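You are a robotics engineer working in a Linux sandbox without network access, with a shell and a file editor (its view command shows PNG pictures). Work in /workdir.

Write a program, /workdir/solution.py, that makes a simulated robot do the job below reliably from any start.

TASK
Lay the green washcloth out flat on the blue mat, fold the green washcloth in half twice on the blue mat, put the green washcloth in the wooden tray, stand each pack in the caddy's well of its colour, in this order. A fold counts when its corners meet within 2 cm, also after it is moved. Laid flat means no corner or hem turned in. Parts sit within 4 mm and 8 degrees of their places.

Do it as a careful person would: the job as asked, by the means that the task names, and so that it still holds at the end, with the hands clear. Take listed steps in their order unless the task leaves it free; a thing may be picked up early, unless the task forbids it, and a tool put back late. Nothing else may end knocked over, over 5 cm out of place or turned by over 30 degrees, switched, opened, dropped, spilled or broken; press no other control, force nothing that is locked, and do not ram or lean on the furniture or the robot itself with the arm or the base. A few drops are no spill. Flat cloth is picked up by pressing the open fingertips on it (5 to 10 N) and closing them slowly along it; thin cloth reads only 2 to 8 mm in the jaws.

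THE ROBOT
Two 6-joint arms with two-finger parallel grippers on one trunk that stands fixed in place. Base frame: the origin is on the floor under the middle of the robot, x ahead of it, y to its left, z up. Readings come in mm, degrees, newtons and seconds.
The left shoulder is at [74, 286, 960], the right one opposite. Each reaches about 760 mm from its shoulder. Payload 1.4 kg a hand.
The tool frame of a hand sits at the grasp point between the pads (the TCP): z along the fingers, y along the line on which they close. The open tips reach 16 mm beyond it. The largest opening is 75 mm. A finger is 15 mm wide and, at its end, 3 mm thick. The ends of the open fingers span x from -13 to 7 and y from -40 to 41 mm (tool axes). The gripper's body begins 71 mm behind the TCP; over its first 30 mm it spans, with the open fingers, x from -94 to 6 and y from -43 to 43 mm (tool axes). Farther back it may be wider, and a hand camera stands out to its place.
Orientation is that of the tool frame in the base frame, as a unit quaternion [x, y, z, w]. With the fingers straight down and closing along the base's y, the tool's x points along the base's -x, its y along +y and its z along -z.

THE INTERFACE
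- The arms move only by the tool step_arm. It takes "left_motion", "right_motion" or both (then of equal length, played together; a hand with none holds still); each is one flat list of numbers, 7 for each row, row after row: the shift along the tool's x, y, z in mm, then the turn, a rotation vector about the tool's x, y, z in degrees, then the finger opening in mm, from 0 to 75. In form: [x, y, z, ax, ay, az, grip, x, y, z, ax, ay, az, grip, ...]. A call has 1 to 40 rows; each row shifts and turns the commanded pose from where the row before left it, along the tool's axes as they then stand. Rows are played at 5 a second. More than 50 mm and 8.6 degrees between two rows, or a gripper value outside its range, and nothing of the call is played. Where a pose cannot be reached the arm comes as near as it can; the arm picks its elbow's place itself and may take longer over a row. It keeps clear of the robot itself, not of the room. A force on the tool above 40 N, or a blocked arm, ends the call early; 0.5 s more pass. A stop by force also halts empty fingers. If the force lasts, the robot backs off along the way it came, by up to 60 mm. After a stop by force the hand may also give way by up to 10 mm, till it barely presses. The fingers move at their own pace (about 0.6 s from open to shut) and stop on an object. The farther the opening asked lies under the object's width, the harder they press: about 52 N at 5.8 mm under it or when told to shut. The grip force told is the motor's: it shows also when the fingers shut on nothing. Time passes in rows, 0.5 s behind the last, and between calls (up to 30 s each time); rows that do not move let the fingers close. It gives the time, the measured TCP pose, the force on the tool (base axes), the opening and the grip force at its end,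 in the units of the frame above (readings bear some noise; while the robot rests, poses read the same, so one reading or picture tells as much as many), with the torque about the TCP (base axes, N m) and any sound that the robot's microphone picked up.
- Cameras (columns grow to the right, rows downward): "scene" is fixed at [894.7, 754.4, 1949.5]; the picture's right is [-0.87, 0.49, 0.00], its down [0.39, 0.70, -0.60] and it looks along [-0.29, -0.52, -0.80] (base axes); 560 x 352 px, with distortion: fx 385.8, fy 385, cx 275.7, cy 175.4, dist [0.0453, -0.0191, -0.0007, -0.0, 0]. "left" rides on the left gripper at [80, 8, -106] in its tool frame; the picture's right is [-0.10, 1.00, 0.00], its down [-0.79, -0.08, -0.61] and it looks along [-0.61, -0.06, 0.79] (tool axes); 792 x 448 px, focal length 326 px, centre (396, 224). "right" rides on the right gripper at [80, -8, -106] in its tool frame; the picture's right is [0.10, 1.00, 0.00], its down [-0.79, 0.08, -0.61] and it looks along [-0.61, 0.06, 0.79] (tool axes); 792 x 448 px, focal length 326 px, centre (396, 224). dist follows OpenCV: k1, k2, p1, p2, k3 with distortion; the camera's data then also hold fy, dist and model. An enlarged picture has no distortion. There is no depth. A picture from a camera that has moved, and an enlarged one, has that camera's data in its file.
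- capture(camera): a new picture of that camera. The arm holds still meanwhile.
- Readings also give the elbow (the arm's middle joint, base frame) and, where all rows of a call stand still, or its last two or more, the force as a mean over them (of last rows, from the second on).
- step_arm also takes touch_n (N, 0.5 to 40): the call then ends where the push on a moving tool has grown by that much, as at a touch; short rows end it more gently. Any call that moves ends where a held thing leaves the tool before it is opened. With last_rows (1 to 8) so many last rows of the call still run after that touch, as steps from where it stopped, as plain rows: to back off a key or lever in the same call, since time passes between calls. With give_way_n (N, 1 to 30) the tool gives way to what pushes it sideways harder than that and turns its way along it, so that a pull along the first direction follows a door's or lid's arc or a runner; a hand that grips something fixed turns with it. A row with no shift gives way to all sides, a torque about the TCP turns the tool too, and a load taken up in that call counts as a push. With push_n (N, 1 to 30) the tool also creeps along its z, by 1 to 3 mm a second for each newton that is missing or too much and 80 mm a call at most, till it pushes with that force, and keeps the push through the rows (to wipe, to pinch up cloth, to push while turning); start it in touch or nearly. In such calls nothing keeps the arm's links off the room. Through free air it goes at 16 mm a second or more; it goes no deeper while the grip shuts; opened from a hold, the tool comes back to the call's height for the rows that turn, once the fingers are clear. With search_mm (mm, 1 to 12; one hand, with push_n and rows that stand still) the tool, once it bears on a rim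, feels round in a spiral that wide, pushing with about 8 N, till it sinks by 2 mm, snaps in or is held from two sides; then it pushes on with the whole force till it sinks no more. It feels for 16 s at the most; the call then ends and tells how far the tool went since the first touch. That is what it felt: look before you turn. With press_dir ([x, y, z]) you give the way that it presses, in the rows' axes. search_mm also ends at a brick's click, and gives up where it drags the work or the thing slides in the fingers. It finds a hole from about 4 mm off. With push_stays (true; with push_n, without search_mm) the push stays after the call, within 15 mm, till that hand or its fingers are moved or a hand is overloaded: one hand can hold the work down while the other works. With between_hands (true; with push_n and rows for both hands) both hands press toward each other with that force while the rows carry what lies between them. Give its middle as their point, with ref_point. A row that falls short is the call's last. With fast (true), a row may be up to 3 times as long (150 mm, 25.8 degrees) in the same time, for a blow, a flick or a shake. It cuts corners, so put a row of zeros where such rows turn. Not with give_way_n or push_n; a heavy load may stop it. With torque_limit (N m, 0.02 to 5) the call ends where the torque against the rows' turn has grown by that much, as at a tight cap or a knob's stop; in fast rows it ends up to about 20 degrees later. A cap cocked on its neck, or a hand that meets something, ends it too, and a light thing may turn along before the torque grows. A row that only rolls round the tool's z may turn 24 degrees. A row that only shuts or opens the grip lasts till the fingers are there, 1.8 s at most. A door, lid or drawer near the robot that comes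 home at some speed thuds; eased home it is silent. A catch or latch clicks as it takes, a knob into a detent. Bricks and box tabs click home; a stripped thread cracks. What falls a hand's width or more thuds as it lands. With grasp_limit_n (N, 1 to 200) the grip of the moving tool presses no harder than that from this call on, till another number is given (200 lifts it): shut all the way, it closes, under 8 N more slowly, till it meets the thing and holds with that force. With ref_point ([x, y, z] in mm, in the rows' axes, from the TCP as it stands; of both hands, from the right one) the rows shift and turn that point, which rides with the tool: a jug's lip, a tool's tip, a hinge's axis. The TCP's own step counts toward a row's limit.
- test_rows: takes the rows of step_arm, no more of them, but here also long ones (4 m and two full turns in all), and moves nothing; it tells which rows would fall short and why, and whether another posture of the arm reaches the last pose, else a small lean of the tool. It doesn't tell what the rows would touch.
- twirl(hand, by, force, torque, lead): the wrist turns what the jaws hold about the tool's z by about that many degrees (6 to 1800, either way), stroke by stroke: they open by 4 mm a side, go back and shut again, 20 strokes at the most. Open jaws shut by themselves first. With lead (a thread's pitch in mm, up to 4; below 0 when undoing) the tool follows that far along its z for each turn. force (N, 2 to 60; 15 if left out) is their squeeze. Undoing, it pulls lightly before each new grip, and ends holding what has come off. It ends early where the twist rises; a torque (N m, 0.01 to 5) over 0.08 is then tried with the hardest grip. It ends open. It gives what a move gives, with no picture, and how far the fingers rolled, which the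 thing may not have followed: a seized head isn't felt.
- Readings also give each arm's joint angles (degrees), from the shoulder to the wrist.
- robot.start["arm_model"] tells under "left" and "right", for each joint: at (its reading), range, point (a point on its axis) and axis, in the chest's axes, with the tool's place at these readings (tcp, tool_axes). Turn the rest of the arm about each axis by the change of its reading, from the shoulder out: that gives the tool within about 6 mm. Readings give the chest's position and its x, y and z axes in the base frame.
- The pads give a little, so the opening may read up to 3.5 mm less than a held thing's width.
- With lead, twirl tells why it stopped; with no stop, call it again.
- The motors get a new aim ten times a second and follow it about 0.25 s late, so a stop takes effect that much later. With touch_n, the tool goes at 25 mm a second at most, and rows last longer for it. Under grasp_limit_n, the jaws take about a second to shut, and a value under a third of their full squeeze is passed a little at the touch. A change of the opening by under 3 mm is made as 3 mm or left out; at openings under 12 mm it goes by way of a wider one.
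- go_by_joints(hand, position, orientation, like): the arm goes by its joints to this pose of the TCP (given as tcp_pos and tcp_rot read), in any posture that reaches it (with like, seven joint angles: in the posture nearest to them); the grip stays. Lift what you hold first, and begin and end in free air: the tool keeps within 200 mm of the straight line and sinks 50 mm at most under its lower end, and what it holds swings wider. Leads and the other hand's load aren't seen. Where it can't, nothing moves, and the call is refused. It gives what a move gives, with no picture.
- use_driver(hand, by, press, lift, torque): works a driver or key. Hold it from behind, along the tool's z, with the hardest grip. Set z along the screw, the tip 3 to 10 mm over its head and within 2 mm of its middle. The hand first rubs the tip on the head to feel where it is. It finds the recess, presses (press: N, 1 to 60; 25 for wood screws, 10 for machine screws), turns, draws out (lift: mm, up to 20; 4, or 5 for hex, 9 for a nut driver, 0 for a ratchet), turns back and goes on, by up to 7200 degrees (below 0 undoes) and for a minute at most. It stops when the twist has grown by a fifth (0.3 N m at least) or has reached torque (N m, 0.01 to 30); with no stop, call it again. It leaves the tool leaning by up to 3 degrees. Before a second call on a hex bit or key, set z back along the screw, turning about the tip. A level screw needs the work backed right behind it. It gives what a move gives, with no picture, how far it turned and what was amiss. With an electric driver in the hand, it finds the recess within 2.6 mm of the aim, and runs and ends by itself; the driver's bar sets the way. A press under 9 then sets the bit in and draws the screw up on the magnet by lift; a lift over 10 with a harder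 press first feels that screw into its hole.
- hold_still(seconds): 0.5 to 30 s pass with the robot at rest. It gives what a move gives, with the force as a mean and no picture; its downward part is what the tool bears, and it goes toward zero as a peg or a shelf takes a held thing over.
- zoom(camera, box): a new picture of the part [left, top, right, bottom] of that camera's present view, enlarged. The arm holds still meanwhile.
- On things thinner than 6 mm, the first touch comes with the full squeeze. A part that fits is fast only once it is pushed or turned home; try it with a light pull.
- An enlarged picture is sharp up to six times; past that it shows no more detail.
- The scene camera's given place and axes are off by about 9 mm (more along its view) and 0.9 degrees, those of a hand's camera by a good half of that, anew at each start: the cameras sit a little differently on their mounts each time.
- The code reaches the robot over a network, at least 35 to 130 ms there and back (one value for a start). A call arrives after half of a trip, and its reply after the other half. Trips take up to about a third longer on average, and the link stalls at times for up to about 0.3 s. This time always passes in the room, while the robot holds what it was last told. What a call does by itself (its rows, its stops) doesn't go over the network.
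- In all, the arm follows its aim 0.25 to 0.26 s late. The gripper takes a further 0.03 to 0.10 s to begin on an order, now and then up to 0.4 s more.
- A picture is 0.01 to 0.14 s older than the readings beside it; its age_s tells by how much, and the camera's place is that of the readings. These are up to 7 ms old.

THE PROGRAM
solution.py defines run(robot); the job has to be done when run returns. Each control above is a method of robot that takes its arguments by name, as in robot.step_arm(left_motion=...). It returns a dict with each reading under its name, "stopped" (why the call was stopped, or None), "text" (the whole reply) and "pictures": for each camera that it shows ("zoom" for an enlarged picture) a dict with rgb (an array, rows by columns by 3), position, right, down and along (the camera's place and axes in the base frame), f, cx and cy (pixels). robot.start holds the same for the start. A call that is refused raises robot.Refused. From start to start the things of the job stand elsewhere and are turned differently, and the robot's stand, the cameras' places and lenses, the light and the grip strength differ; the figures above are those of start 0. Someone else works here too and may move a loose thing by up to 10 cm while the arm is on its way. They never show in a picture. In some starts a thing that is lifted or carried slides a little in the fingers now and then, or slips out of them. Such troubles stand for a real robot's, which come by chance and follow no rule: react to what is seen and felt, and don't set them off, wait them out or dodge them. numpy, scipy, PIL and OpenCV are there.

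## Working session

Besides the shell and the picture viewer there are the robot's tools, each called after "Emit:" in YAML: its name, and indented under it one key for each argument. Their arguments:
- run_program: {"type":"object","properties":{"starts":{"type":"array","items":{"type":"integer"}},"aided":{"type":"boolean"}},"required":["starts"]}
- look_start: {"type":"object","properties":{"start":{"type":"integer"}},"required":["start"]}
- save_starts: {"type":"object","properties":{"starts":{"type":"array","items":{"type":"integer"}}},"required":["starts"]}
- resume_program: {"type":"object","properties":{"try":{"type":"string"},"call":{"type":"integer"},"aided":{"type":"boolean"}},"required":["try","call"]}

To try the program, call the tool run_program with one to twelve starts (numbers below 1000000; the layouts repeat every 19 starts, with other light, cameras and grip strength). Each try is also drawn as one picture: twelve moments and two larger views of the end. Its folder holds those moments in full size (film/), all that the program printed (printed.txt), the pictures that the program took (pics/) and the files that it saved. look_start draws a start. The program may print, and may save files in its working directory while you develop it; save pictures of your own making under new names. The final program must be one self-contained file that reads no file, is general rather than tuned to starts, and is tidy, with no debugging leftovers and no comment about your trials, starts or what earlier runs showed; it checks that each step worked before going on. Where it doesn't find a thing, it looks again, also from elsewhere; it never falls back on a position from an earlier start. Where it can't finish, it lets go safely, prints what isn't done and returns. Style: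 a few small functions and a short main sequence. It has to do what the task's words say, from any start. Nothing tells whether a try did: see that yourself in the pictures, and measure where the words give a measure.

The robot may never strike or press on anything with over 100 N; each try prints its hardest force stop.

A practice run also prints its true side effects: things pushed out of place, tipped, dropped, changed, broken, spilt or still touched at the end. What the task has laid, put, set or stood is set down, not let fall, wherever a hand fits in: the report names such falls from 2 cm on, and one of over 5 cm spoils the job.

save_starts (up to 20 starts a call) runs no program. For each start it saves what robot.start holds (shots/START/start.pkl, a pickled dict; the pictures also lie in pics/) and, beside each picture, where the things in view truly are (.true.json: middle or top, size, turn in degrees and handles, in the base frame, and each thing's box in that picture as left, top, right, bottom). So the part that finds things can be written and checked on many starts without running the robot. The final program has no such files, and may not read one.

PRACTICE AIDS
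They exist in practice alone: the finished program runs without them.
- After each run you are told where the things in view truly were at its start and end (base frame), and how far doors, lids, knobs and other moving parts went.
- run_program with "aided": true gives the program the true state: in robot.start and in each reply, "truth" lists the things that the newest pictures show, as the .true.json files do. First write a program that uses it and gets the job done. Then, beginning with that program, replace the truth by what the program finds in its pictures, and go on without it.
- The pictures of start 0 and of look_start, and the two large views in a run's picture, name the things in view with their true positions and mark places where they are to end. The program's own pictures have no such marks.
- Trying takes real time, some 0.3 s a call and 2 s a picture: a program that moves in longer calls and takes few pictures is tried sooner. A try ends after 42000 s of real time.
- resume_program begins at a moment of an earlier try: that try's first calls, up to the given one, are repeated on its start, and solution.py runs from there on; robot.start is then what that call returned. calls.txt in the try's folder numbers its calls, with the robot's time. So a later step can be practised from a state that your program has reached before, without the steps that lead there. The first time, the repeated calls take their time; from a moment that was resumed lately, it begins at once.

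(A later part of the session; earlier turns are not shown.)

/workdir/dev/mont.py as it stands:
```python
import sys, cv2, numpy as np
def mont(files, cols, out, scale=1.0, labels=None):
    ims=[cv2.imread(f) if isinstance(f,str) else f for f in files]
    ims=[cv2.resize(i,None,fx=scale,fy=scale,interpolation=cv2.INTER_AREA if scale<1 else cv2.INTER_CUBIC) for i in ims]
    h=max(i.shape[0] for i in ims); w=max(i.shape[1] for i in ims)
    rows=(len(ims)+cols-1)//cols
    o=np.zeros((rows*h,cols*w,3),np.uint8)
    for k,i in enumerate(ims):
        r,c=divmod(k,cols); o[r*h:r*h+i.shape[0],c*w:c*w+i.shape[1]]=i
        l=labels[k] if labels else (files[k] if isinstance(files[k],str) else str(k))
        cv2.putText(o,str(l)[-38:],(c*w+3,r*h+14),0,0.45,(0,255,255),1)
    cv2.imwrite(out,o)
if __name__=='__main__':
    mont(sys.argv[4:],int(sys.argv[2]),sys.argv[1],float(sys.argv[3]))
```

```bash
cd /workdir && cat dev/harness.py dev/e27.py dev/sum.sh; ls runs/044_start4 runs/044_start4/film; W=150 dev/sum.sh runs/044_start4 | tail -40
```

```text
# ---------------------------------------------------------------- dev harness
import pickle, time, traceback
np.set_printoptions(suppress=True, linewidth=220, precision=1)
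_LOG = open('log.txt', 'w')
def log(*a):
    print(*a, file=_LOG, flush=True)
class Spy:
    def __init__(s, robot, n=0):
        s.r, s.n, s.start, s.Refused, s.truth, s.t0, s.clock, s.pics = robot, n, robot.start, robot.Refused, {}, time.time(), 0, []
        s.note(robot.start)
    def note(s, rep):
        for t in rep.get('truth') or []: s.truth[t['name']] = t
        s.clock = rep.get('clock', s.clock)
    def __getattr__(s, name):
        f = getattr(s.r, name)
        def g(**k):
            s.n += 1; t = time.time(); rep = f(**k); s.note(rep)
            o = {a: b for a, b in k.items() if 'motion' not in a}
            hs = [a[:-7] for a in k if 'motion' in a]
            extra = [l for l in rep['text'].split('\n') if not l.startswith(('left_', 'right_', 'chest', 'clock', 'left joints allow', 'right joints allow', 'taken')) and 'times; it has' not in l]
            log(f'  #{s.n} t={s.clock} rt={time.time()-t:.1f} {name}', len(k[hs[0]+'_motion'])//7 if hs else '', o or '',
                *([f"{h[0]}:{rep[h+'_tcp_pos']} F{rep[h+'_force']} w{rep[h+'_gripper_width']}" for h in hs] if name == 'step_arm' else []), *extra)
            return rep
        return g
def _plain(o):
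    return {k: v.__dict__ if isinstance(v, (Block, Shape)) else v for k, v in o.__dict__.items() if k not in ('robot', 'left', 'right', 'arms', 'reply', 'play', 'look')}
def save(rig, tag, **more):
    pickle.dump(dict(rig=_plain(rig), arms=[a.__dict__ for a in rig.arms], n=rig.robot.n, truth=rig.robot.truth, more=more), open(f'ck_{tag}.pkl', 'wb'))
    log('CHECKPOINT', tag, rig.robot.n)
def load(robot, path, fresh=None):
    d = pickle.load(open(path, 'rb')); rig = Rig.__new__(Rig); rig.__dict__.update(d['rig'])
    rig.robot = Spy(robot, d['n']); rig.robot.truth = d['truth']
    rig.left, rig.right = rig.arms = Arm('left'), Arm('right')
    for a, s in zip(rig.arms, d['arms']): a.__dict__.update(s); a.errors = np.r_[a.errors, 0, 0][:17]; a.lag, a.droop = JOINT_LAG, np.zeros(6); a.lens = getattr(a, 'lens', None) or dict(f=326, cx=396, cy=224)
    if getattr(rig, 'wall', None) is None: rig.wall = Block([0, rig.mat[1] - 1540], 3000, (4000, 2000))
    elif isinstance(rig.wall, dict): w = rig.wall; rig.wall = Block([0, 0], 0); rig.wall.__dict__.update(w)
    if isinstance(getattr(rig, 'tray', None), dict): w = rig.tray; rig.tray = Shape.__new__(Shape); rig.tray.__dict__.update(w)
    if fresh:
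        rig.robot.n = fresh
        for a in rig.arms: a.read(robot.start); a.forget_command(); a.stopped = True; a.grip = 0.0 if a.width < 15 else min(75.0, a.width)
    return rig, d['more']
def dump_view(v):
    return dict(rgb=v.rgb, focal=v.focal, centre=v.centre, place=v.place, axes=v.axes, arm=getattr(getattr(v, 'arm', None), 'name', None),
                joints=getattr(v, 'joints', None), way=getattr(v, 'way', None), width=getattr(v, 'width', None))
def scene_zoom(rig, point, radius, name=None):
    s = pickle.load(open(rig.start_file, 'rb'))['pictures']['scene'] if hasattr(rig, 'start_file') else rig.scene
    v = View(s); c = v.pixels(np.array(point, float)); r = radius * s['f'] / norm(np.array(point) - v.place)
    box = [int(max(0, c[0]-1.6*r)), int(max(0, c[1]-r)), int(min(560, c[0]+1.6*r)), int(min(352, c[1]+r))]
    p = rig.robot.zoom(camera='scene', box=box)['pictures']['zoom']
    if name: cv2.imwrite(f'z_{name}.png', p['rgb'][..., ::-1])
    return p
def start(robot):
    rig = Rig(Spy(robot)); rig.scene = robot.start['pictures']['scene']
    return rig
def tilt_for(a, p, zs, yaw, least=0):
    for t in range(least, 90, 2):
        if all(a.reaches(tip_pose(p, z, facing(yaw, t))) for z in zs): return facing(yaw, t)
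def cloth_truth(rig, tag=''):
    rig.robot.capture(camera='scene'); t = rig.robot.truth['green washcloth']
    log('CLOTH', tag, t['own_corners'], t['lies_open'], t['top_z']); return np.array(t['own_corners'])
def _brief(x):
    if isinstance(x, (Arm, Pack)): return x.name
    if isinstance(x, Shape): return 'S(%s %s yaw %.1f a %.2f u %d)' % (_brief(x.centre), _brief(x.size), x.yaw, x.area / CLOTH ** 2, len(x.unseen))
    if isinstance(x, np.ndarray): return str(x.round(2 if x.size and np.abs(x).max() <= 1.5 else 1).tolist()) if x.size <= 8 else ('R(%.0f,%.0f)' % (yaw_of(x), tilt_of(x)) if x.shape == (3, 3) else f'<{x.shape}>')
    if isinstance(x, (tuple, list)): return '(' + ' '.join(map(_brief, x[:8])) + ')'
    if isinstance(x, dict): return '{' + ' '.join(_brief(k) + ':' + _brief(v) for k, v in x.items()) + '}'
    if isinstance(x, (float, np.floating)): return '%.2f' % x
    return str(x) if isinstance(x, (int, str, bool, np.bool_, np.integer, type(None))) else '.'
def trace(*names):
    def wrapped(name, f):
        def g(*a, **k):
            r = f(*a, **k); log(name, _brief([x for x in a if _brief(x).strip('(). ')]), '->', _brief(r)); return r
        return g
    for name in names: globals()[name] = wrapped(name, globals()[name])
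def top_view(view, shape, centre=None, half=200, marks=(), scale=1.0, z=744):
    c = shape.centre if centre is None else centre
    g = level_grid(c - half, c + half, 1 / scale, z)[::-1, ::-1]; px = view.pixels(g).astype(np.float32)
    im = cv2.remap(view.rgb[..., ::-1].copy(), px[..., 0], px[..., 1], cv2.INTER_LINEAR)
    P = lambda p: tuple(int(round(v)) for v in ((c + half - p[:2]) * scale)[::-1])
    if shape is not None:
        for p in shape.outline[::2]: cv2.circle(im, P(p), 0, (0, 0, 255), -1)
        for k, inw, b in shape.corners():
            p = shape.outline[k]; cv2.line(im, P(p), P(p + 22 * inw), (255, 255, 255), 1); cv2.putText(im, '%d' % b, P(p - 12 * inw), 0, .45, (0, 255, 255), 1)
    for m in marks: cv2.circle(im, P(np.array(m)), 3, (255, 0, 255), 1)
    return im

def gaps(rig, tag):
    """true corners, near to far"""
    if not rig.robot.truth: return
    rig.robot.capture(camera='scene'); t = rig.robot.truth['green washcloth']; C = np.array(t['own_corners'], float); C[:, :2] += rig.off
    log('TRUE', tag, C.round().astype(int).tolist(), 'mid', np.round(np.array(t['centre']) + at(rig.off, 0)), 'open', t['lies_open'], 'top', t['top_z'], 'spread %.0f' % max(norm(a[:2] - b[:2]) for a in C for b in C)); return C
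def watch_cloth():
    """draw each outline that see_cloth gives"""
    global see_cloth
    inner, count = see_cloth, [0]
    def seen(rig, *a, **k):
        views, lk = [], rig.look
        def look(*b): views.append(lk(*b)); return views[-1]
        rig.look = look
        try: sh = inner(rig, *a, **k)
        finally: del rig.look
        t = rig.robot.truth.get('green washcloth'); C = np.array(t['own_corners'])[:, :2] + rig.off if t else ()
        pickle.dump((sh.__dict__, C), open('sh_%02d.pkl' % (count[0] + 1), 'wb'))
        count[0] += 1; cv2.imwrite('t_%02d.png' % count[0], top_view(views[0], sh, marks=C, z=sh.levels[-1], half=190 if sh.size.max() > 170 else 95, scale=1 if sh.size.max() > 170 else 2))
        log('SEE', count[0], _brief(sh), 'views', len(views), 'lack %.1f fill %.3f' % (max(norm(sh.outline - c).min() for c in sh.box), sh.area / sh.size.prod()), *([np.round(C).astype(int).tolist(), [c[2] for c in t['own_corners']], t['lies_open'], 'spread %.0f' % max(norm(a - b) for a in C for b in C)] if t else []))
        return sh
    see_cloth = seen
def layers(rig, tag, yaw=None):
    """true corners from the bottom up, about their middle, in the axes of yaw"""
    C = gaps(rig, tag)
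    if C is None: return
    P = (C[:, :2] - C[:, :2].mean(0)) @ turn('z', yaw or 0)[:2, :2]
    log('   ', tag, ' '.join('%s(%.0f,%.0f|%d)' % (n, *p, z) for n, p, z in zip('DCBA', P, C[:, 2]))); return C
def job():
    import json, fcntl
    with open('/workdir/dev/queue.json', 'r+') as f:
        fcntl.flock(f, fcntl.LOCK_EX); q = json.load(f); f.seek(0); f.truncate(); json.dump(q[1:], f)
    log('JOB', q[0]); return q[0]
def limit(rig, seconds):
    inner, t0 = rig.play, time.time()
    def play(*a, **k):
        if time.time() - t0 > seconds: raise RuntimeError('time limit')
        return inner(*a, **k)
    rig.play = play
def resume(robot, *paths):
    """the checkpoint whose joints match the start"""
    import glob, re
    def miss(path):
        d = pickle.load(open(path, 'rb'))
        return sum(norm(a['joints'] - np.delete(np.array(robot.start[a['name'] + '_joint angles'], float), 2)) for a in d['arms'])
    path = min((f for p in paths for f in glob.glob('/workdir/runs/' + p)), key=miss); log('RESUME', path, miss(path))
    rig, more = load(robot, path)
    rig.scene = pickle.load(open('/workdir/shots/%s/start.pkl' % re.search(r'start(\d+)', path)[1], 'rb'))['pictures']['scene']
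    return rig, more
watch_cloth(); trace('take_hem','free_corner','drag','slide','pinch','realign','free_hem','fold_once','fold_again','into_tray','set_down','watch_caddy')
def staged(name):
    f=globals()[name]; n=[0]
    def g(rig,*a,**k):
        n[0]+=1; save(rig,'%s%d'%(name,n[0]),args=[x.__dict__ for x in a]); r=f(rig,*a,**k); layers(rig,name,getattr(a[0],'yaw',0) if a else 0); return r
    globals()[name]=g
for n in ('lay_flat','fold_once','fold_again','into_tray'): staged(n)
def run(robot):
    rig=start(robot); limit(rig,2400)
    try:
        views=calibrate(rig); find_wall(rig,views); T=rig.robot.truth
        rig.off=rig.mat[:2]-np.array(T['blue mat']['top'][:2]); see_tray(rig,views); log('MAT',rig.mat,'TRAY',_brief(rig.tray),T['wooden tray']['centre'][:2]+rig.off,T['wooden tray']['yaw'])
        put_cloth_away(rig); save(rig,'packs'); stand_packs(rig); stand_down(rig); print('done')
    except Exception as e:
        log(traceback.format_exc()); print('EXC',e)
#!/bin/bash
# short story of runs: dev/sum.sh runs/037*
for r in "$@"; do echo "== $r $(grep '^  #' $r/log.txt | tail -1 | awk '{print $1,$2}')"; grep -v "^  #\|^TRUE\|^CHECK\|^watch_caddy\|^realign.*\]$\|^free_hem\|^free_corner\|^pinch.*True\|^MAT\|^    lay_flat\|^fold_.*True\|^into_tray.*True\|^Traceback\|^  File\|^    [^fi]\|^    if\|^$" $r/log.txt | sed -e 's/ views / v/; s/\[\[.*\]\] //; s/(S([^)]*))//' | cut -c1-${W:-130}; grep -h "stopped in\|short" $r/log.txt | grep -v "step_arm 13 .*held thing" | sed -e "s/ l:.*w[0-9][0-9.]* / /; s/ r:.*w[0-9][0-9.]* / /" | cut -c1-150; done
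runs/044_start4:
calls.txt
ck_fold_again1.pkl
ck_fold_once1.pkl
ck_into_tray1.pkl
ck_lay_flat1.pkl
ck_packs.pkl
film
film.png
log.txt
pics
printed.txt
sh_01.pkl
sh_02.pkl
sh_03.pkl
sh_04.pkl
sh_05.pkl
sh_06.pkl
sh_07.pkl
solution.py
t_01.png
t_02.png
t_03.png
t_04.png
t_05.png
t_06.png
t_07.png

runs/044_start4/film:
00_0s.png
01_52s.png
02_110s.png
03_195s.png
04_238s.png
05_314s.png
06_440s.png
07_640s.png
08_752s.png
09_933s.png
10_1100s.png
11_1301s.png
== runs/044_start4 #696 t=1300.5
SEE 1 S([292.2, 377.3] [210.0, 251.6] yaw 0.0 a 0.57 u 0) v3 lack 65.9 fill 0.701 [749.0, 745.0, 743.0, 743.0] 0.53 spread 253
drag (left ([368.3, 333.6] R(-270,0)) ([510.3, -19.6, 785.3] R(88,21))) -> True
SEE 2 S([502.0, 112.4] [271.5, 253.4] yaw -37.7 a 0.76 u 0) v3 lack 93.3 fill 0.716 [751.0, 763.0, 744.0, 743.0] 0.71 spread 323
drag (right ([341.1, 97.5] R(8,0)) ([330.2, -55.4, 784.0] R(44,0))) -> True
SEE 3 S([453.6, 27.3] [229.2, 262.1] yaw -6.9 a 0.75 u 0) v2 lack 54.0 fill 0.804 [764.0, 744.0, 755.0, 744.0] 0.72 spread 308
take_hem (-6.85 1) -> True
SEE 4 S([406.2, 17.4] [259.0, 256.4] yaw 2.1 a 0.99 u 0) v4 lack 9.3 fill 0.961 [744.0, 744.0, 746.0, 744.0] 0.98 spread 362
take_hem (2.09 1) -> True
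    fold_once D(5,124|744) C(-4,-132|747) B(-8,-117|755) A(8,125|750)
SEE 5 S([404.6, 4.9] [130.4, 263.1] yaw -0.8 a 0.50 u 0) v1 lack 8.6 fill 0.944 [744.0, 747.0, 755.0, 750.0] 0.53 spread 258
    fold_again D(-1,-3|744) C(3,-1|762) B(-1,5|756) A(-0,-0|749)
SEE 6 S([396.3, 61.7] [133.4, 133.4] yaw 4.5 a 0.26 u 0) v2 lack 8.2 fill 0.936 [744.0, 762.0, 756.0, 749.0] 0.26 spread 8
    into_tray D(0,-3|748) C(-2,-4|767) B(-0,6|759) A(2,0|753)
SEE 7 S([637.3, 323.8] [138.7, 143.7] yaw 7.2 a 0.28 u 0) v2 lack 14.5 fill 0.905 [748.0, 767.0, 759.0, 753.0] 0.26 spread 10
<run_path>.GiveUp: not in their wells: purple
```

View /workdir/runs/044_start4/film.png

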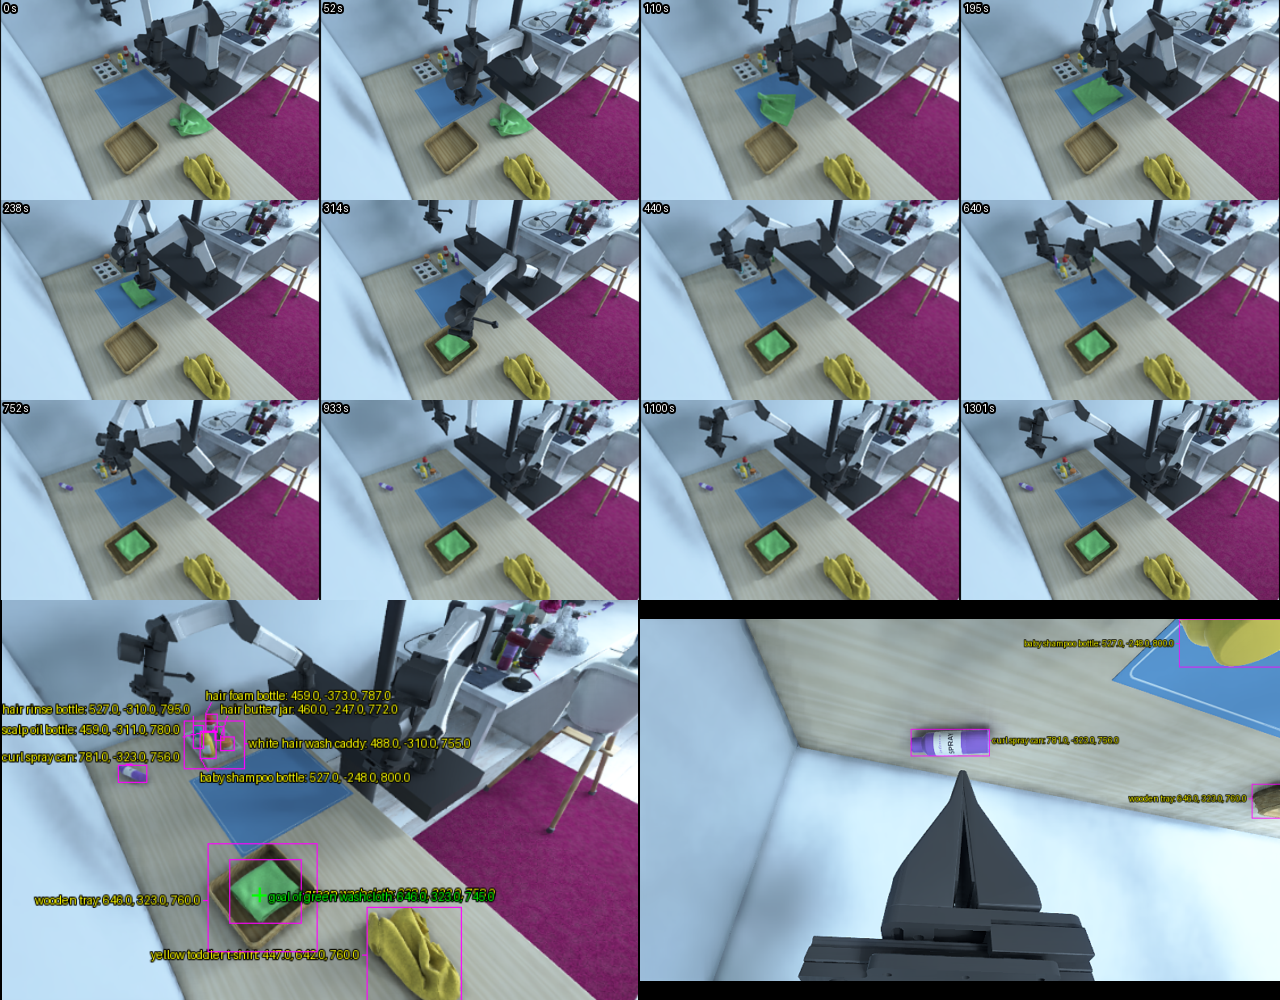

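```bash
cd /workdir && cat runs/044_start4/printed.txt | cut -c1-400 | tail -30; awk '/CHECKPOINT packs/{f=1} f' runs/044_start4/log.txt | grep -v "capture\|zoom" | cut -c1-170 | grep -n "grasp_limit\|stopped\|left the\|thud\|sound" | head -50
```

```text
EXC not in their wells: purple
13:  #177 t=363.2 rt=1.6 step_arm 5 {'grasp_limit_n': 36.0} r:[245.6, -252.3, 812.8] F[0.4, 0.2, 0.7] w29.4
33:  #204 t=398.9 rt=1.3 step_arm 5 {'grasp_limit_n': 200} r:[555.7, -381.7, 824.9] F[0.7, 0.7, 0.0] w40.3
41:  #214 t=413.9 rt=1.9 step_arm 5 {'grasp_limit_n': 36.0} r:[366.6, -241.7, 809.0] F[-1.3, 0.0, 0.3] w32.6
57:  #235 t=439.5 rt=1.5 step_arm 5 {'grasp_limit_n': 200} r:[544.0, -308.6, 815.4] F[1.8, -0.1, -0.5] w43.5
65:  #245 t=453.9 rt=1.5 step_arm 5 {'grasp_limit_n': 36.0} r:[357.0, -324.4, 819.2] F[0.1, 0.0, -0.5] w37.8
84:  #271 t=484.3 rt=1.5 step_arm 5 {'grasp_limit_n': 200} r:[542.4, -244.5, 827.3] F[-0.4, 0.4, 0.4] w49.3
92:  #281 t=499.7 rt=2.0 step_arm 5 {'grasp_limit_n': 36.0} r:[247.2, -450.9, 797.6] F[-0.2, -0.5, -0.2] w35.5
109:  #305 t=527.1 rt=1.6 step_arm 5 {'grasp_limit_n': 200} r:[463.4, -378.7, 800.3] F[0.9, -0.2, 0.4] w47.0
117:  #315 t=541.6 rt=1.8 step_arm 5 {'grasp_limit_n': 36.0} r:[551.5, -382.6, 821.6] F[-1.4, 1.2, 0.1] w28.5
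181:  #410 t=642.0 rt=1.9 step_arm 5 {'grasp_limit_n': 200} r:[550.7, -378.6, 823.7] F[-0.2, -0.7, 0.3] w40.3
197:  #435 t=696.8 rt=1.6 step_arm 5 {'grasp_limit_n': 36.0} r:[248.5, -328.1, 793.8] F[0.6, 0.3, -0.5] w24.6
213:  #456 t=725.6 rt=1.2 step_arm 5 {'grasp_limit_n': 200} r:[460.4, -313.9, 796.9] F[-0.7, 0.5, -0.4] w34.6
221:  #466 t=743.3 rt=1.6 step_arm 5 {'grasp_limit_n': 36.0} r:[411.9, -462.2, 794.1] F[-0.6, -0.2, -0.2] w43.2
235:  #485 t=768.2 rt=1.4 step_arm 5 {'grasp_limit_n': 200} r:[462.3, -241.8, 800.8] F[-0.1, -0.1, 0.2] w54.1
```

```bash
cd /workdir && awk '/CHECKPOINT packs/{f=1} f' runs/044_start4/log.txt | grep -v "capture\|zoom" | cut -c1-150 | sed -n '13,35p;108,120p;160,197p'; ls runs/044_start4/pics | wc -l; ls runs/044_start4/pics | sed -n '1,6p'
```

```text
  #177 t=363.2 rt=1.6 step_arm 5 {'grasp_limit_n': 36.0} r:[245.6, -252.3, 812.8] F[0.4, 0.2, 0.7] w29.4
  #178 t=365.4 rt=2.0 step_arm 8  r:[243.3, -253.3, 947.5] F[-0.1, -1.0, -1.9] w29.4
  #179 t=368.8 rt=3.2 step_arm 13  r:[532.9, -378.4, 943.7] F[0.5, -0.1, -1.5] w29.4
  #180 t=373.4 rt=4.2 step_arm 20  l:[495.2, 2.9, 972.0] F[0.2, -0.4, 0.7] w0.0
watch_caddy ((yellow teal purple orange green red)) -> None
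  #181 t=375.8 rt=2.4 step_arm 9  r:[534.4, -379.2, 864.8] F[-0.5, 0.7, -1.2] w29.4
  #182 t=377.1 rt=1.2 step_arm 4  r:[530.5, -379.3, 861.9] F[-1.8, -0.4, -1.4] w29.4
  #183 t=378.5 rt=1.3 step_arm 4  r:[532.1, -379.6, 864.8] F[-0.2, -0.1, -1.2] w29.4
  #186 t=380.6 rt=1.7 step_arm 6  r:[553.0, -375.7, 853.8] F[0.8, 0.2, -0.6] w29.4
  #187 t=382.1 rt=1.3 step_arm 4  r:[550.1, -378.3, 850.5] F[1.6, -0.2, -1.3] w29.4
  #188 t=383.5 rt=1.2 step_arm 4  r:[547.8, -378.0, 848.4] F[1.4, -0.9, -0.6] w29.4
  #191 t=385.0 rt=1.3 step_arm 3  r:[554.7, -381.2, 857.4] F[-0.2, -0.2, -1.1] w29.4
  #192 t=386.3 rt=1.4 step_arm 4  r:[552.1, -380.8, 854.1] F[-2.4, 0.1, -2.3] w29.4
  #193 t=387.7 rt=1.2 step_arm 4  r:[552.3, -380.5, 854.2] F[-3.2, 0.0, 0.6] w29.4
  #196 t=389.2 rt=1.3 step_arm 3  r:[553.8, -378.7, 852.4] F[0.1, 0.6, -1.1] w29.4
  #197 t=390.6 rt=1.2 step_arm 4  r:[552.0, -378.9, 846.7] F[2.6, 0.0, -0.9] w29.4
  #198 t=391.9 rt=1.2 step_arm 4  r:[552.0, -378.7, 846.6] F[0.0, -0.2, -0.8] w29.4
  #201 t=394.3 rt=2.1 step_arm 7  r:[554.9, -381.3, 842.5] F[1.5, 0.4, -0.2] w29.4
  #202 t=395.8 rt=1.7 step_arm 5  r:[555.0, -381.5, 834.4] F[2.8, -0.4, -1.3] w29.4
  #203 t=397.4 rt=1.5 step_arm 5  r:[554.5, -381.6, 823.3] F[-2.9, 0.1, -0.1] w29.4
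  #204 t=398.9 rt=1.3 step_arm 5 {'grasp_limit_n': 200} r:[555.7, -381.7, 824.9] F[0.7, 0.7, 0.0] w40.3
  #205 t=401.1 rt=1.3 step_arm 7  r:[551.4, -380.3, 908.2] F[-4.5, 1.6, -0.6] w40.3
  #206 t=403.9 rt=1.7 step_arm 10  r:[365.3, -236.1, 905.3] F[0.7, 0.2, 0.9] w53.4
  #304 t=525.5 rt=1.8 step_arm 5  r:[463.2, -378.7, 800.4] F[-0.3, 0.2, -1.6] w35.5
  #305 t=527.1 rt=1.6 step_arm 5 {'grasp_limit_n': 200} r:[463.4, -378.7, 800.3] F[0.9, -0.2, 0.4] w47.0
  #306 t=529.2 rt=1.4 step_arm 8  r:[461.4, -377.2, 911.1] F[0.3, 0.4, -1.1] w47.0
  #307 t=531.8 rt=1.7 step_arm 8  r:[547.1, -362.4, 911.5] F[-0.6, 0.2, 0.3] w50.2
  #309 t=532.7 rt=0.6 step_arm 1  r:[554.2, -378.3, 895.6] F[1.7, -1.0, 1.1] w50.2
  #310 t=535.5 rt=1.8 step_arm 11  r:[557.0, -379.7, 819.8] F[-1.1, 1.5, -0.2] w50.2
  #312 t=536.8 rt=0.7 step_arm 3  r:[550.2, -381.1, 813.2] F[-1.9, 0.3, -0.3] w50.2
  #313 t=538.1 rt=0.8 step_arm 4  r:[549.4, -382.5, 819.4] F[-2.0, 0.1, -0.5] w50.2
  #314 t=539.5 rt=0.9 step_arm 4  r:[551.2, -382.9, 821.5] F[0.4, 0.1, 0.0] w50.2
  #315 t=541.6 rt=1.8 step_arm 5 {'grasp_limit_n': 36.0} r:[551.5, -382.6, 821.6] F[-1.4, 1.2, 0.1] w28.5
  #316 t=543.8 rt=2.4 step_arm 8  r:[548.9, -381.1, 945.8] F[-2.6, 0.4, -2.1] w28.5
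  #317 t=544.6 rt=0.8 step_arm 1  r:[528.9, -378.2, 940.5] F[2.9, -1.0, 0.3] w28.5
watch_caddy ((yellow teal purple orange green red)) -> None
  #379 t=606.2 rt=1.6 step_arm 4  r:[540.5, -376.8, 851.1] F[0.0, -0.8, -1.0] w28.5
  #380 t=607.6 rt=1.4 step_arm 4  r:[540.4, -376.7, 852.4] F[-1.4, 0.5, -1.0] w28.5
  #383 t=609.6 rt=2.3 step_arm 6  r:[543.9, -375.6, 845.7] F[-1.4, -1.1, 1.1] w28.5
  #384 t=611.4 rt=1.9 step_arm 6  r:[541.5, -377.5, 858.9] F[-0.7, -0.1, -0.8] w28.5
  #385 t=612.7 rt=1.4 step_arm 4  r:[543.3, -380.1, 853.4] F[0.1, 0.6, -0.8] w28.5
  #386 t=614.1 rt=1.4 step_arm 4  r:[539.5, -380.2, 849.3] F[-2.4, -0.6, -0.7] w28.5
  #387 t=615.5 rt=1.4 step_arm 4  r:[541.3, -379.7, 853.0] F[0.1, 0.7, -0.1] w28.5
  #390 t=616.9 rt=1.3 step_arm 3  r:[543.2, -379.9, 852.8] F[1.5, -0.7, -0.1] w28.5
  #393 t=618.9 rt=2.2 step_arm 6  r:[544.7, -380.4, 845.6] F[-1.2, 1.3, -0.5] w28.5
  #394 t=620.7 rt=1.8 step_arm 6  r:[541.6, -377.1, 859.4] F[-0.4, 0.5, -0.5] w28.5
  #395 t=622.1 rt=1.4 step_arm 4  r:[545.9, -376.5, 854.6] F[-0.7, 0.1, -0.1] w28.5
  #396 t=623.4 rt=1.3 step_arm 4  r:[545.9, -377.7, 852.2] F[0.2, -0.1, -1.9] w28.5
  #399 t=625.5 rt=2.1 step_arm 6  r:[546.9, -378.6, 846.2] F[1.7, -0.8, 3.2] w28.5
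  #400 t=627.3 rt=1.9 step_arm 6  r:[543.2, -377.0, 857.4] F[-1.8, 0.9, -1.2] w28.5
  #401 t=628.7 rt=1.3 step_arm 4  r:[541.4, -378.6, 854.4] F[-0.1, 0.5, -0.1] w28.5
  #402 t=630.0 rt=1.3 step_arm 4  r:[539.5, -379.1, 851.8] F[1.0, -0.1, -0.6] w28.5
  #405 t=632.1 rt=2.2 step_arm 6  r:[540.7, -379.4, 845.8] F[1.8, 0.0, 2.3] w28.2
  #406 t=633.8 rt=2.0 step_arm 6  r:[541.4, -378.5, 857.8] F[0.6, -0.3, -0.8] w28.2
  #407 t=635.7 rt=2.1 step_arm 6  r:[540.5, -375.6, 946.2] F[-4.0, 1.0, -1.8] w28.2
  #408 t=636.7 rt=1.0 step_arm 1  r:[550.9, -374.8, 945.4] F[1.6, -0.9, -0.3] w28.2
  #409 t=640.5 rt=4.0 step_arm 16  r:[548.9, -377.6, 843.6] F[-1.4, -0.7, 8.3] w28.2
  #410 t=642.0 rt=1.9 step_arm 5 {'grasp_limit_n': 200} r:[550.7, -378.6, 823.7] F[-0.2, -0.7, 0.3] w40.3
  #411 t=644.0 rt=1.7 step_arm 7  r:[547.1, -373.7, 905.7] F[-4.2, 0.7, 0.4] w40.3
  #412 t=648.5 rt=2.9 step_arm 20  l:[308.0, 370.0, 997.3] F[-0.1, 0.7, -0.4] w0.0
  #413 t=651.5 rt=1.9 step_arm 12  r:[294.7, -272.9, 1023.2] F[-0.6, -0.7, 0.2] w0.0
  #415 t=657.5 rt=3.6 step_arm 27  r:[245.6, -384.7, 1023.7] F[-0.3, 0.2, -0.1] w0.0
  #417 t=659.6 rt=1.1 step_arm 7  r:[411.3, -398.7, 1016.9] F[-0.4, 0.0, 0.4] w0.0
  #419 t=664.6 rt=2.7 step_arm 22  r:[451.2, -242.6, 1009.2] F[-1.1, 0.3, -0.6] w0.0
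  #421 t=673.7 rt=5.0 step_arm 11  r:[633.1, -212.0, 927.2] F[0.4, 0.4, 0.7] w0.0
  #423 t=675.9 rt=1.3 step_arm 8  r:[618.2, -308.6, 940.4] F[-2.7, 0.5, -0.8] w0.0
  #425 t=677.6 rt=0.9 step_arm 5  r:[619.9, -354.9, 946.4] F[-2.3, 0.4, -1.6] w0.0
  #427 t=686.5 rt=4.5 step_arm 13  r:[303.5, -315.4, 906.7] F[0.3, 0.0, 0.4] w44.5
  #429 t=687.6 rt=0.6 step_arm 2  r:[252.7, -326.6, 894.6] F[2.2, 0.6, -0.4] w44.5
  #430 t=690.9 rt=1.9 step_arm 13  r:[252.0, -328.1, 792.3] F[0.7, -0.6, -0.8] w44.5
  #432 t=692.1 rt=0.7 step_arm 3  r:[252.0, -328.2, 793.0] F[-0.2, 0.4, -0.3] w44.5
  #433 t=693.5 rt=0.9 step_arm 4  r:[256.1, -328.4, 797.3] F[-0.6, -0.7, 0.0] w44.5
  #434 t=694.8 rt=0.8 step_arm 4  r:[248.3, -327.8, 793.6] F[-1.8, 0.5, 0.8] w44.5
  #435 t=696.8 rt=1.6 step_arm 5 {'grasp_limit_n': 36.0} r:[248.5, -328.1, 793.8] F[0.6, 0.3, -0.5] w24.6
510
000_left.json
000_left.png
000_right.json
000_right.png
000_scene.json
000_scene.png
```

```bash
cd /workdir && cat src/g_packsight.py
```

```text
# ---------------------------------------------------------------- seeing the packs and their wells

WHITE = np.array([150.0, 170, 185])
CADDY_TOP, WELL_FLOOR = TABLE + 30, TABLE + 5


def tint(rgb):
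    return rgb / (rgb.mean(-1, keepdims=True) + 1) - WHITE / WHITE.mean()


class Pack:
    """A round pack: a body up to its shoulder, then a narrower cap. It stands or lies with its foot at foot."""

    def __init__(self, name, rgb, diameter, height, cap, shoulder):
        self.name, self.tint = name, tint(np.array(rgb, float))
        self.radius, self.height, self.cap, self.shoulder = diameter / 2, height, cap / 2, shoulder
        self.foot = self.axis = self.well = None

    @property
    def stands(self):
        return self.foot is not None and self.axis[2] > 0.98

    @property
    def seated(self):
        return self.stands and self.foot[2] < CADDY_TOP - 15 and norm(self.foot[:2] - self.well) < 12

    def blocks(self):
        if self.foot is None:
            return []
        if self.stands:
            return [Block(self.foot, self.foot[2] + self.shoulder + 4, radius=self.radius),
                    Block(self.foot, self.foot[2] + self.height, radius=self.cap)]
        middle = self.foot + self.axis * self.height / 2
        return [Block(middle, max(self.foot[2], 2 * middle[2] - self.foot[2]) + self.radius,
                      (self.height, 2 * self.radius), heading(self.axis))]

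    def likeness(self, tints):
        """About 1 for the pack's own colour, falling toward 0 for paler and for other colours."""
        along = tints @ unit(self.tint)
        across = np.sqrt(np.maximum((tints ** 2).sum(-1) - along ** 2, 0))
        return np.clip((along - 2 * np.maximum(across - 0.06 * np.abs(along), 0)) / norm(self.tint), 0, 0.8) / 0.8

    def outline(self, feet, axes, eye, out):
        """For rows of poses: points on the coloured parts of the outline seen from the eye, moved outward."""
        feet, axes = feet[:, None], axes[:, None]
        level = ((eye - feet) * axes).sum(-1, keepdims=True)
        front = eye - feet - level * axes
        distance, front = norm(front)[..., None], unit(front)
        body = [*np.linspace(5, 0.26 * self.height, 3), 0.7 * self.height, self.shoulder - 1]
        heights = np.array(body + [self.height - 8, self.height - 3])[:, None]
        radii = np.array([self.radius] * 5 + [self.cap] * 2)[:, None]
        tangent, arc = np.arccos(np.minimum(radii / distance, 1)), np.radians([-60, -30, 0, 30, 60])[:, None]
        parts = ((heights, radii, tangent), (heights, radii, -tangent),
                 (0.7 - out, self.radius - 0.7, arc + np.pi * (level < 0)),
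                 (self.height - 0.4 + out, self.cap - 0.4, arc + np.pi * (level > self.height)))
        return np.concatenate([feet + axes * height + (radius + out) * (front * np.cos(angle) + np.cross(axes, front) * np.sin(angle))
                               for height, radius, angle in parts], 1)


def all_packs():
    return [Pack('yellow', (165, 164, 74), 40, 110, 30, 87), Pack('teal', (50, 135, 148), 35, 100, 25, 78),
            Pack('purple', (98, 79, 166), 31, 105, 21, 82), Pack('orange', (147, 111, 75), 45, 55, 40, 44),
            Pack('green', (66, 118, 80), 26, 70, 16, 52), Pack('red', (129, 51, 57), 38, 85, 28, 65)]


def prepare(view):
    if not hasattr(view, 'tints'):
        view.tints = tint(cv2.GaussianBlur(view.rgb.astype(np.float32), (0, 0), 0.7)).astype(np.float32)
        view.free, view.likeness = ~hidden_by_hand(view), {}
    return view


def likeness_at(view, pack, points):
    """How much the picture looks like the pack at the points, and which of the points it shows."""
    if pack.name not in prepare(view).likeness:
        view.likeness[pack.name] = pack.likeness(view.tints)
    pixels = view.pixels(points)
    return sample(view.likeness[pack.name], pixels), view.inside(pixels, 1) & (sample(view.free, pixels) > 0.5)


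def outline_match(views, pack, feet, axes, width):
    """For rows of poses: how well the pack's colour ends at their outline, from 0 to 1."""
    total, count = 0, 0
    for view in views:
        points = pack.outline(feet, axes, view.place, -width)
        inner, shown = likeness_at(view, pack, points)
        outer, shown_too = likeness_at(view, pack, pack.outline(feet, axes, view.place, width))
        shown &= shown_too & ((feet[:, 2:] != WELL_FLOOR) | (points[..., 2] > CADDY_TOP))
        total, count = total + ((inner - outer) * shown).sum(1), count + shown.sum(1)
    return total / (count + 6)


def fit_standing(views, pack, foot, step=3.0):
    """The place near the foot, at its height, where the standing pack fits the pictures best, and how well."""
    place = foot[:2]
    for width, steps in ((3.5, step), (1.6, 0.8)):
        place, match = climb(lambda x: outline_match(views, pack, np.c_[x, np.full(len(x), foot[2])], UP[None], width),
                             place, [steps] * 2, 3)
    return at(place, foot[2]), UP, match


def fit_lying(views, pack, foot, axis):
    """Shift and turn a fallen pack on the level till it fits the pictures best."""
    middle = foot + axis * pack.height / 2

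    def poses(x):
        axes = np.c_[toward(x[:, 2]).T * norm(axis[:2]), np.full(len(x), axis[2])]
        return np.c_[x[:, :2], np.full(len(x), middle[2])] - axes * pack.height / 2, axes

    best = [*middle[:2], heading(axis)]
    for width, steps in ((4.5, (4, 4, 7)), (2.8, (1, 1, 2))):
        best, match = climb(lambda x: outline_match(views, pack, *poses(x), width), best, steps, 3)
    feet, axes = poses(best[None])
    return feet[0], axes[0], match


def fit_free(views, pack, foot, axis, stages=((4.5, 6.0), (2.0, 2.0), (0.9, 0.6))):
    """The foot and axis near the given ones with which a pack fits pictures from several sides best, and how well."""
    across = np.linalg.svd(axis[None])[2][1:]

    def poses(x):
        axes = unit(axis + x[:, 3:] @ across / pack.height)
        return foot + x[:, :3] + (axis - axes) * pack.height / 2, axes

    best = np.zeros(5)
    for width, step in stages:
        best, match = climb(lambda x: outline_match(views, pack, *poses(x), width) - norm(x) / 500, best, [step] * 5, 5)
    feet, axes = poses(best[None])
    return feet[0], axes[0], match


def find_pack(views, pack, low, high):
    """Where the pack stands or lies within an area, as (foot, axis, match)."""
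    poses = [(UP, TABLE), (UP, CADDY_TOP)]
    for yaw in range(0, 360, 20):
        poses += [(at(toward(yaw), 0), floor + pack.radius) for floor in (TABLE, CADDY_TOP)]
        poses += [(at(toward(yaw) * np.sqrt(1 - rise ** 2), rise), TABLE + 0.85 * pack.radius + max(0, -rise) * pack.height)
                  for rise in (-0.45, 0.45, 0.75)]
    rough, caps = [], {}
    for axis, z in poses:
        cap = axis * (pack.height - 6)
        if z + cap[2] not in caps:
            grid = level_grid(low, high, 5.0, z + cap[2]).reshape(-1, 3)
            seen = sum(like * shown for like, shown in (likeness_at(view, pack, grid) for view in views))
            caps[z + cap[2]] = grid[np.argsort(-seen)[:min(900, (seen > 0.5).sum())]]
        feet = caps[z + cap[2]] - cap
        if len(feet):
            matches = outline_match(views, pack, feet, axis[None], 5.0)
            rough.append((matches.max(), feet[matches.argmax()], axis))
    fits = [fit_standing(views, pack, foot) for _, foot, axis in rough if axis[2] == 1]
    if pack.well is not None:
        fits.append(fit_standing(views, pack, at(pack.well, WELL_FLOOR), 2.0))
    rough.sort(key=lambda item: -item[0])
    for _, foot, axis in [item for item in rough if item[2][2] == 0][:2]:
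        fits += [fit_lying(views, pack, foot, axis), fit_lying(views, pack, foot + axis * pack.height, -axis)]
    for _, foot, axis in [item for item in rough[:4] if item[2][2] not in (0, 1)][:2]:
        fits.append(fit_free(views, pack, foot, axis, ((4.5, 6.0), (3.5, 5.0), (2.8, 1.5))))
    return likeliest(views, pack, fits) if fits else (None, None, 0.0)


def likeliest(views, pack, fits):
    """Of several fits, the one that matches well, covers most of the pack's colour and rests in a usual way."""
    covered = np.zeros(len(fits))
    for view in views:
        colour = (view.likeness[pack.name] > 0.6) & view.free
        covered += [(colour & covered_by(view, pack.outline(foot[None], axis[None], view.place, 2), 0)).sum()
                    for foot, axis, _ in fits]
    usual = [0.1 * (axis[2] in (0, 1)) + 0.05 * (foot[2] == TABLE) + 0.1 * (foot[2] == WELL_FLOOR) for foot, axis, _ in fits]
    matches = outline_match(views, pack, np.array([fit[0] for fit in fits]), np.array([fit[1] for fit in fits]), 2.8)
    best = np.argmax(matches + 0.4 * covered / (covered.max() + 1) + usual)
    return *fits[best][:2], matches[best]


def ring_match(views, pack, centres, width=3.2):
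    """For rows of places on the caddy's top: the summed evidence of the pack's ring there, and the points seen."""
    round_ = toward(np.arange(0, 360, 12)).T
    total, count = 0, 0
    for view in views:
        tints, shown = [], True
        for out in (0, width, -width):
            flat = centres[:, None] + round_ * (pack.radius + 3.1 + out)
            pixels = view.pixels(np.concatenate([flat, np.full(flat.shape[:2] + (1,), CADDY_TOP)], -1))
            tints.append(np.stack([sample(prepare(view).tints[..., k], pixels) for k in range(3)], -1))
            shown = shown & view.inside(pixels, 1) & (sample(view.free, pixels) > 0.5)
        ridge = np.minimum(pack.likeness(tints[0] - tints[1]), np.maximum((tints[0] - tints[2]) @ pack.tint, 0) * 5)
        total, count = total + (ridge * shown).sum(1), count + shown.sum(1)
    return total, count


def fit_well(views, pack, place, step=1.5):
    def score(x):
        total, count = ring_match(views, pack, x)
        return total / (count + 6)

    return climb(score, place, [step] * 2)


def find_well(views, pack, low, high):
    """The middle of the ring of the pack's colour; each picture gives its own, and those that agree count."""
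    grid, found = level_grid(low, high, 2.0, CADDY_TOP), []
    kernel = np.zeros((41, 41), np.float32)
    for out, weight in ((0, 2), (4, -1), (-4, -1)):
        for x, y in toward(np.arange(0, 360, 3)).T * (pack.radius + 3.1 + out) / 2:
            kernel[int(round(20 + x)), int(round(20 + y))] += weight
    for view in views:
        pixels = view.pixels(grid)
        strength = sample(prepare(view).tints @ unit(pack.tint), pixels)
        ridge = np.clip(cv2.morphologyEx(strength, cv2.MORPH_TOPHAT, np.ones((5, 5))), 0, 0.2)
        response = cv2.filter2D(ridge * seen_on(view, view.free, grid), -1, kernel)
        peaks = np.argwhere(response == cv2.dilate(response, np.ones((15, 15))))
        peaks = sorted(map(tuple, peaks), key=lambda peak: -response[peak])[:4]
        found.append(max((fit_well([view], pack, grid[peak][:2], 0.7) for peak in peaks), key=lambda fit: fit[1]))
    places, matches = map(np.array, zip(*found))
    weights = (norm(places[:, None] - places) < 12) * (matches > 0.08) * matches
    best = weights[weights.sum(1).argmax()]
    return (best @ places / best.sum(), best.max()) if best.any() else (None, 0.0)
```

```bash
cd /workdir && cat dev/e15.py; grep CHECKPOINT runs/044_start4/log.txt runs/044_start11/log.txt; cat dev/lib.py; ls runs/044_start4/pics | grep -v json | sed -n '60,90p' | tr '\n' ' '
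```

```text
trace('grasp_pack','into_well','next_move')
NAMES=dict(yellow='baby shampoo bottle',teal='hair rinse bottle',purple='curl spray can',orange='hair butter jar',green='scalp oil bottle',red='hair foam bottle')
WELLS=dict(yellow=(39,64),teal=(39,0),purple=(39,-64),orange=(-28.5,64),green=(-28.5,0),red=(-28.5,-64))
_ts=take_stock
def take_stock(rig,packs):
    _ts(rig,packs); log('STOCK',[(p.name,_brief(p.foot),_brief(p.axis) if not p.stands else '') for p in packs]); log('  wells',[_brief(p.well) for p in packs],'wall',rig.wall.centre[1]+1000-rig.mat[1])
    rig.stocks=getattr(rig,'stocks',0)+1
    if rig.stocks>8: raise GiveUp('enough')
_sh=sight_held; DUMP=[]
def sight_held(rig,packs,pack,hold):
    looks=[]; lk=rig.look
    def look(*a): looks.append(lk(*a)); looks[-1].raw=dump_view(looks[-1]); return looks[-1]
    rig.look=look; wells={p.name:p.well.copy() for p in packs}; h=_sh(rig,packs,pack,hold); del rig.look
    T=rig.robot.truth; p,R=rig.right.pose; f=p+R@h[0]; a=R@h[1]
    if NAMES[pack.name] in T:
        t=T[NAMES[pack.name]]; c=T['white hair wash caddy']; w=np.array(c['centre'][:2])+turn('z',c['yaw']+90)[:2,:2]@WELLS[pack.name]
        log('HELD',pack.name,'foot-well',(f-at(pack.well,770)).round(1),'mid-well',(f+a*pack.height/2-at(pack.well,770+pack.height/2)).round(1),'TRUE mid',(np.array(t['centre'])-at(w,770+pack.height/2)).round(1),'tilt %.1f'%np.degrees(np.arccos(a[2])),t['tilt'],'caddy',c['centre'][:2],c['yaw'])
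        DUMP.append(dict(views=[v.raw for v in looks],pack=pack.name,hold=hold,pose=(p,R),wells=wells,true=np.array(t['centre'])-at(w,770+pack.height/2),tilt=t['tilt'],errors={a.name:a.errors for a in rig.arms})); pickle.dump(DUMP,open('held.pkl','wb'))
    return h
def run(robot):
    rig=start(robot)
    try:
        views=calibrate(rig); find_wall(rig,views); log('MAT',rig.mat,'wall',rig.wall.centre[1]+1000-rig.mat[1])
        rig.off=rig.mat[:2]-np.array(rig.robot.truth['blue mat']['top'][:2]); save(rig,'cal')
        stand_packs(rig); rig.swing({rig.right:parked(rig.right)}); print('done')
    except Exception:
        log(traceback.format_exc()); print('EXC')
runs/044_start4/log.txt:CHECKPOINT lay_flat1 35
runs/044_start4/log.txt:CHECKPOINT fold_once1 98
runs/044_start4/log.txt:CHECKPOINT fold_again1 121
runs/044_start4/log.txt:CHECKPOINT into_tray1 139
runs/044_start4/log.txt:CHECKPOINT packs 159
runs/044_start11/log.txt:CHECKPOINT lay_flat1 37
runs/044_start11/log.txt:CHECKPOINT fold_once1 82
runs/044_start11/log.txt:CHECKPOINT fold_once2 115
runs/044_start11/log.txt:CHECKPOINT fold_again1 143
runs/044_start11/log.txt:CHECKPOINT fold_again2 159
runs/044_start11/log.txt:CHECKPOINT fold_again3 170
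runs/044_start11/log.txt:CHECKPOINT into_tray1 190
runs/044_start11/log.txt:CHECKPOINT packs 210
import json,glob,pickle,os,sys
exec(''.join(open(f).read() for f in sorted(glob.glob('/workdir/src/[a-y]_*.py'))))
sys.path.insert(0,'/workdir/dev')
from mont import mont
np.set_printoptions(suppress=True,linewidth=220,precision=1)
def pic(path):
    d=json.load(open(path[:-4]+'.json')); d['rgb']=cv2.imread(path)[...,::-1].copy(); return d
def undump(d,arms=None):
    v=View(dict(rgb=d['rgb'],f=d['focal'][0],cx=d['centre'][0]+.5,cy=d['centre'][1]+.5),(d['place'],d['axes']))
    v.joints,v.way,v.width=d['joints'],d['way'],d['width']; v.arm=arms[d['arm']] if arms else Arm(d['arm'] or 'left'); return v
def arms_of(ck):
    d=pickle.load(open(ck,'rb')); A={}
    for s in d['arms']: a=Arm(s['name']); a.errors=np.r_[s['errors'],0,0][:17]; a.lens=s.get('lens'); A[a.name]=a
    return A,d
def run_view(path,arm,width=0):
    """a View with the calibrated pose, from a picture saved by a run"""
    d=pic(path); v=View(d); R=v.axes@arm.mount[1].T; U,_,W=np.linalg.svd(R); R=U@W
    q=arm.inverse((v.place-R@arm.mount[0],R)); v.place,v.axes=arm.camera_pose(arm.true_pose(q,0,arm.errors)); v.arm,v.joints,v.way,v.width=arm,q,np.zeros(6),width
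    return v
exec(open('/workdir/dev/draw.py').read())

def rig_of(run):
    A,d=arms_of(sorted(glob.glob(run+'/ck_lay_flat1.pkl'))[0]); rig=Rig.__new__(Rig); rig.__dict__.update(d['rig']); rig.left,rig.right=rig.arms=A['left'],A['right']
    t=rig.tray; rig.tray=Shape.__new__(Shape); rig.tray.__dict__.update(t); w=rig.wall; rig.wall=Block([0,0],0); rig.wall.__dict__.update(w); return rig
190_right.png 192_right.png 194_right.png 197_right.png 200_right.png 212_right.png 213_zoom.png 217_right.png 218_zoom.png 222_right.png 223_zoom.png 227_right.png 228_zoom.png 236_right.png 239_right.png 250_right.png 251_zoom.png 255_right.png 256_zoom.png 260_right.png 261_zoom.png 269_right.png 272_right.png 283_right.png 284_zoom.png 288_right.png 289_zoom.png 293_right.png 294_zoom.png 298_right.png 299_zoom.png 
```

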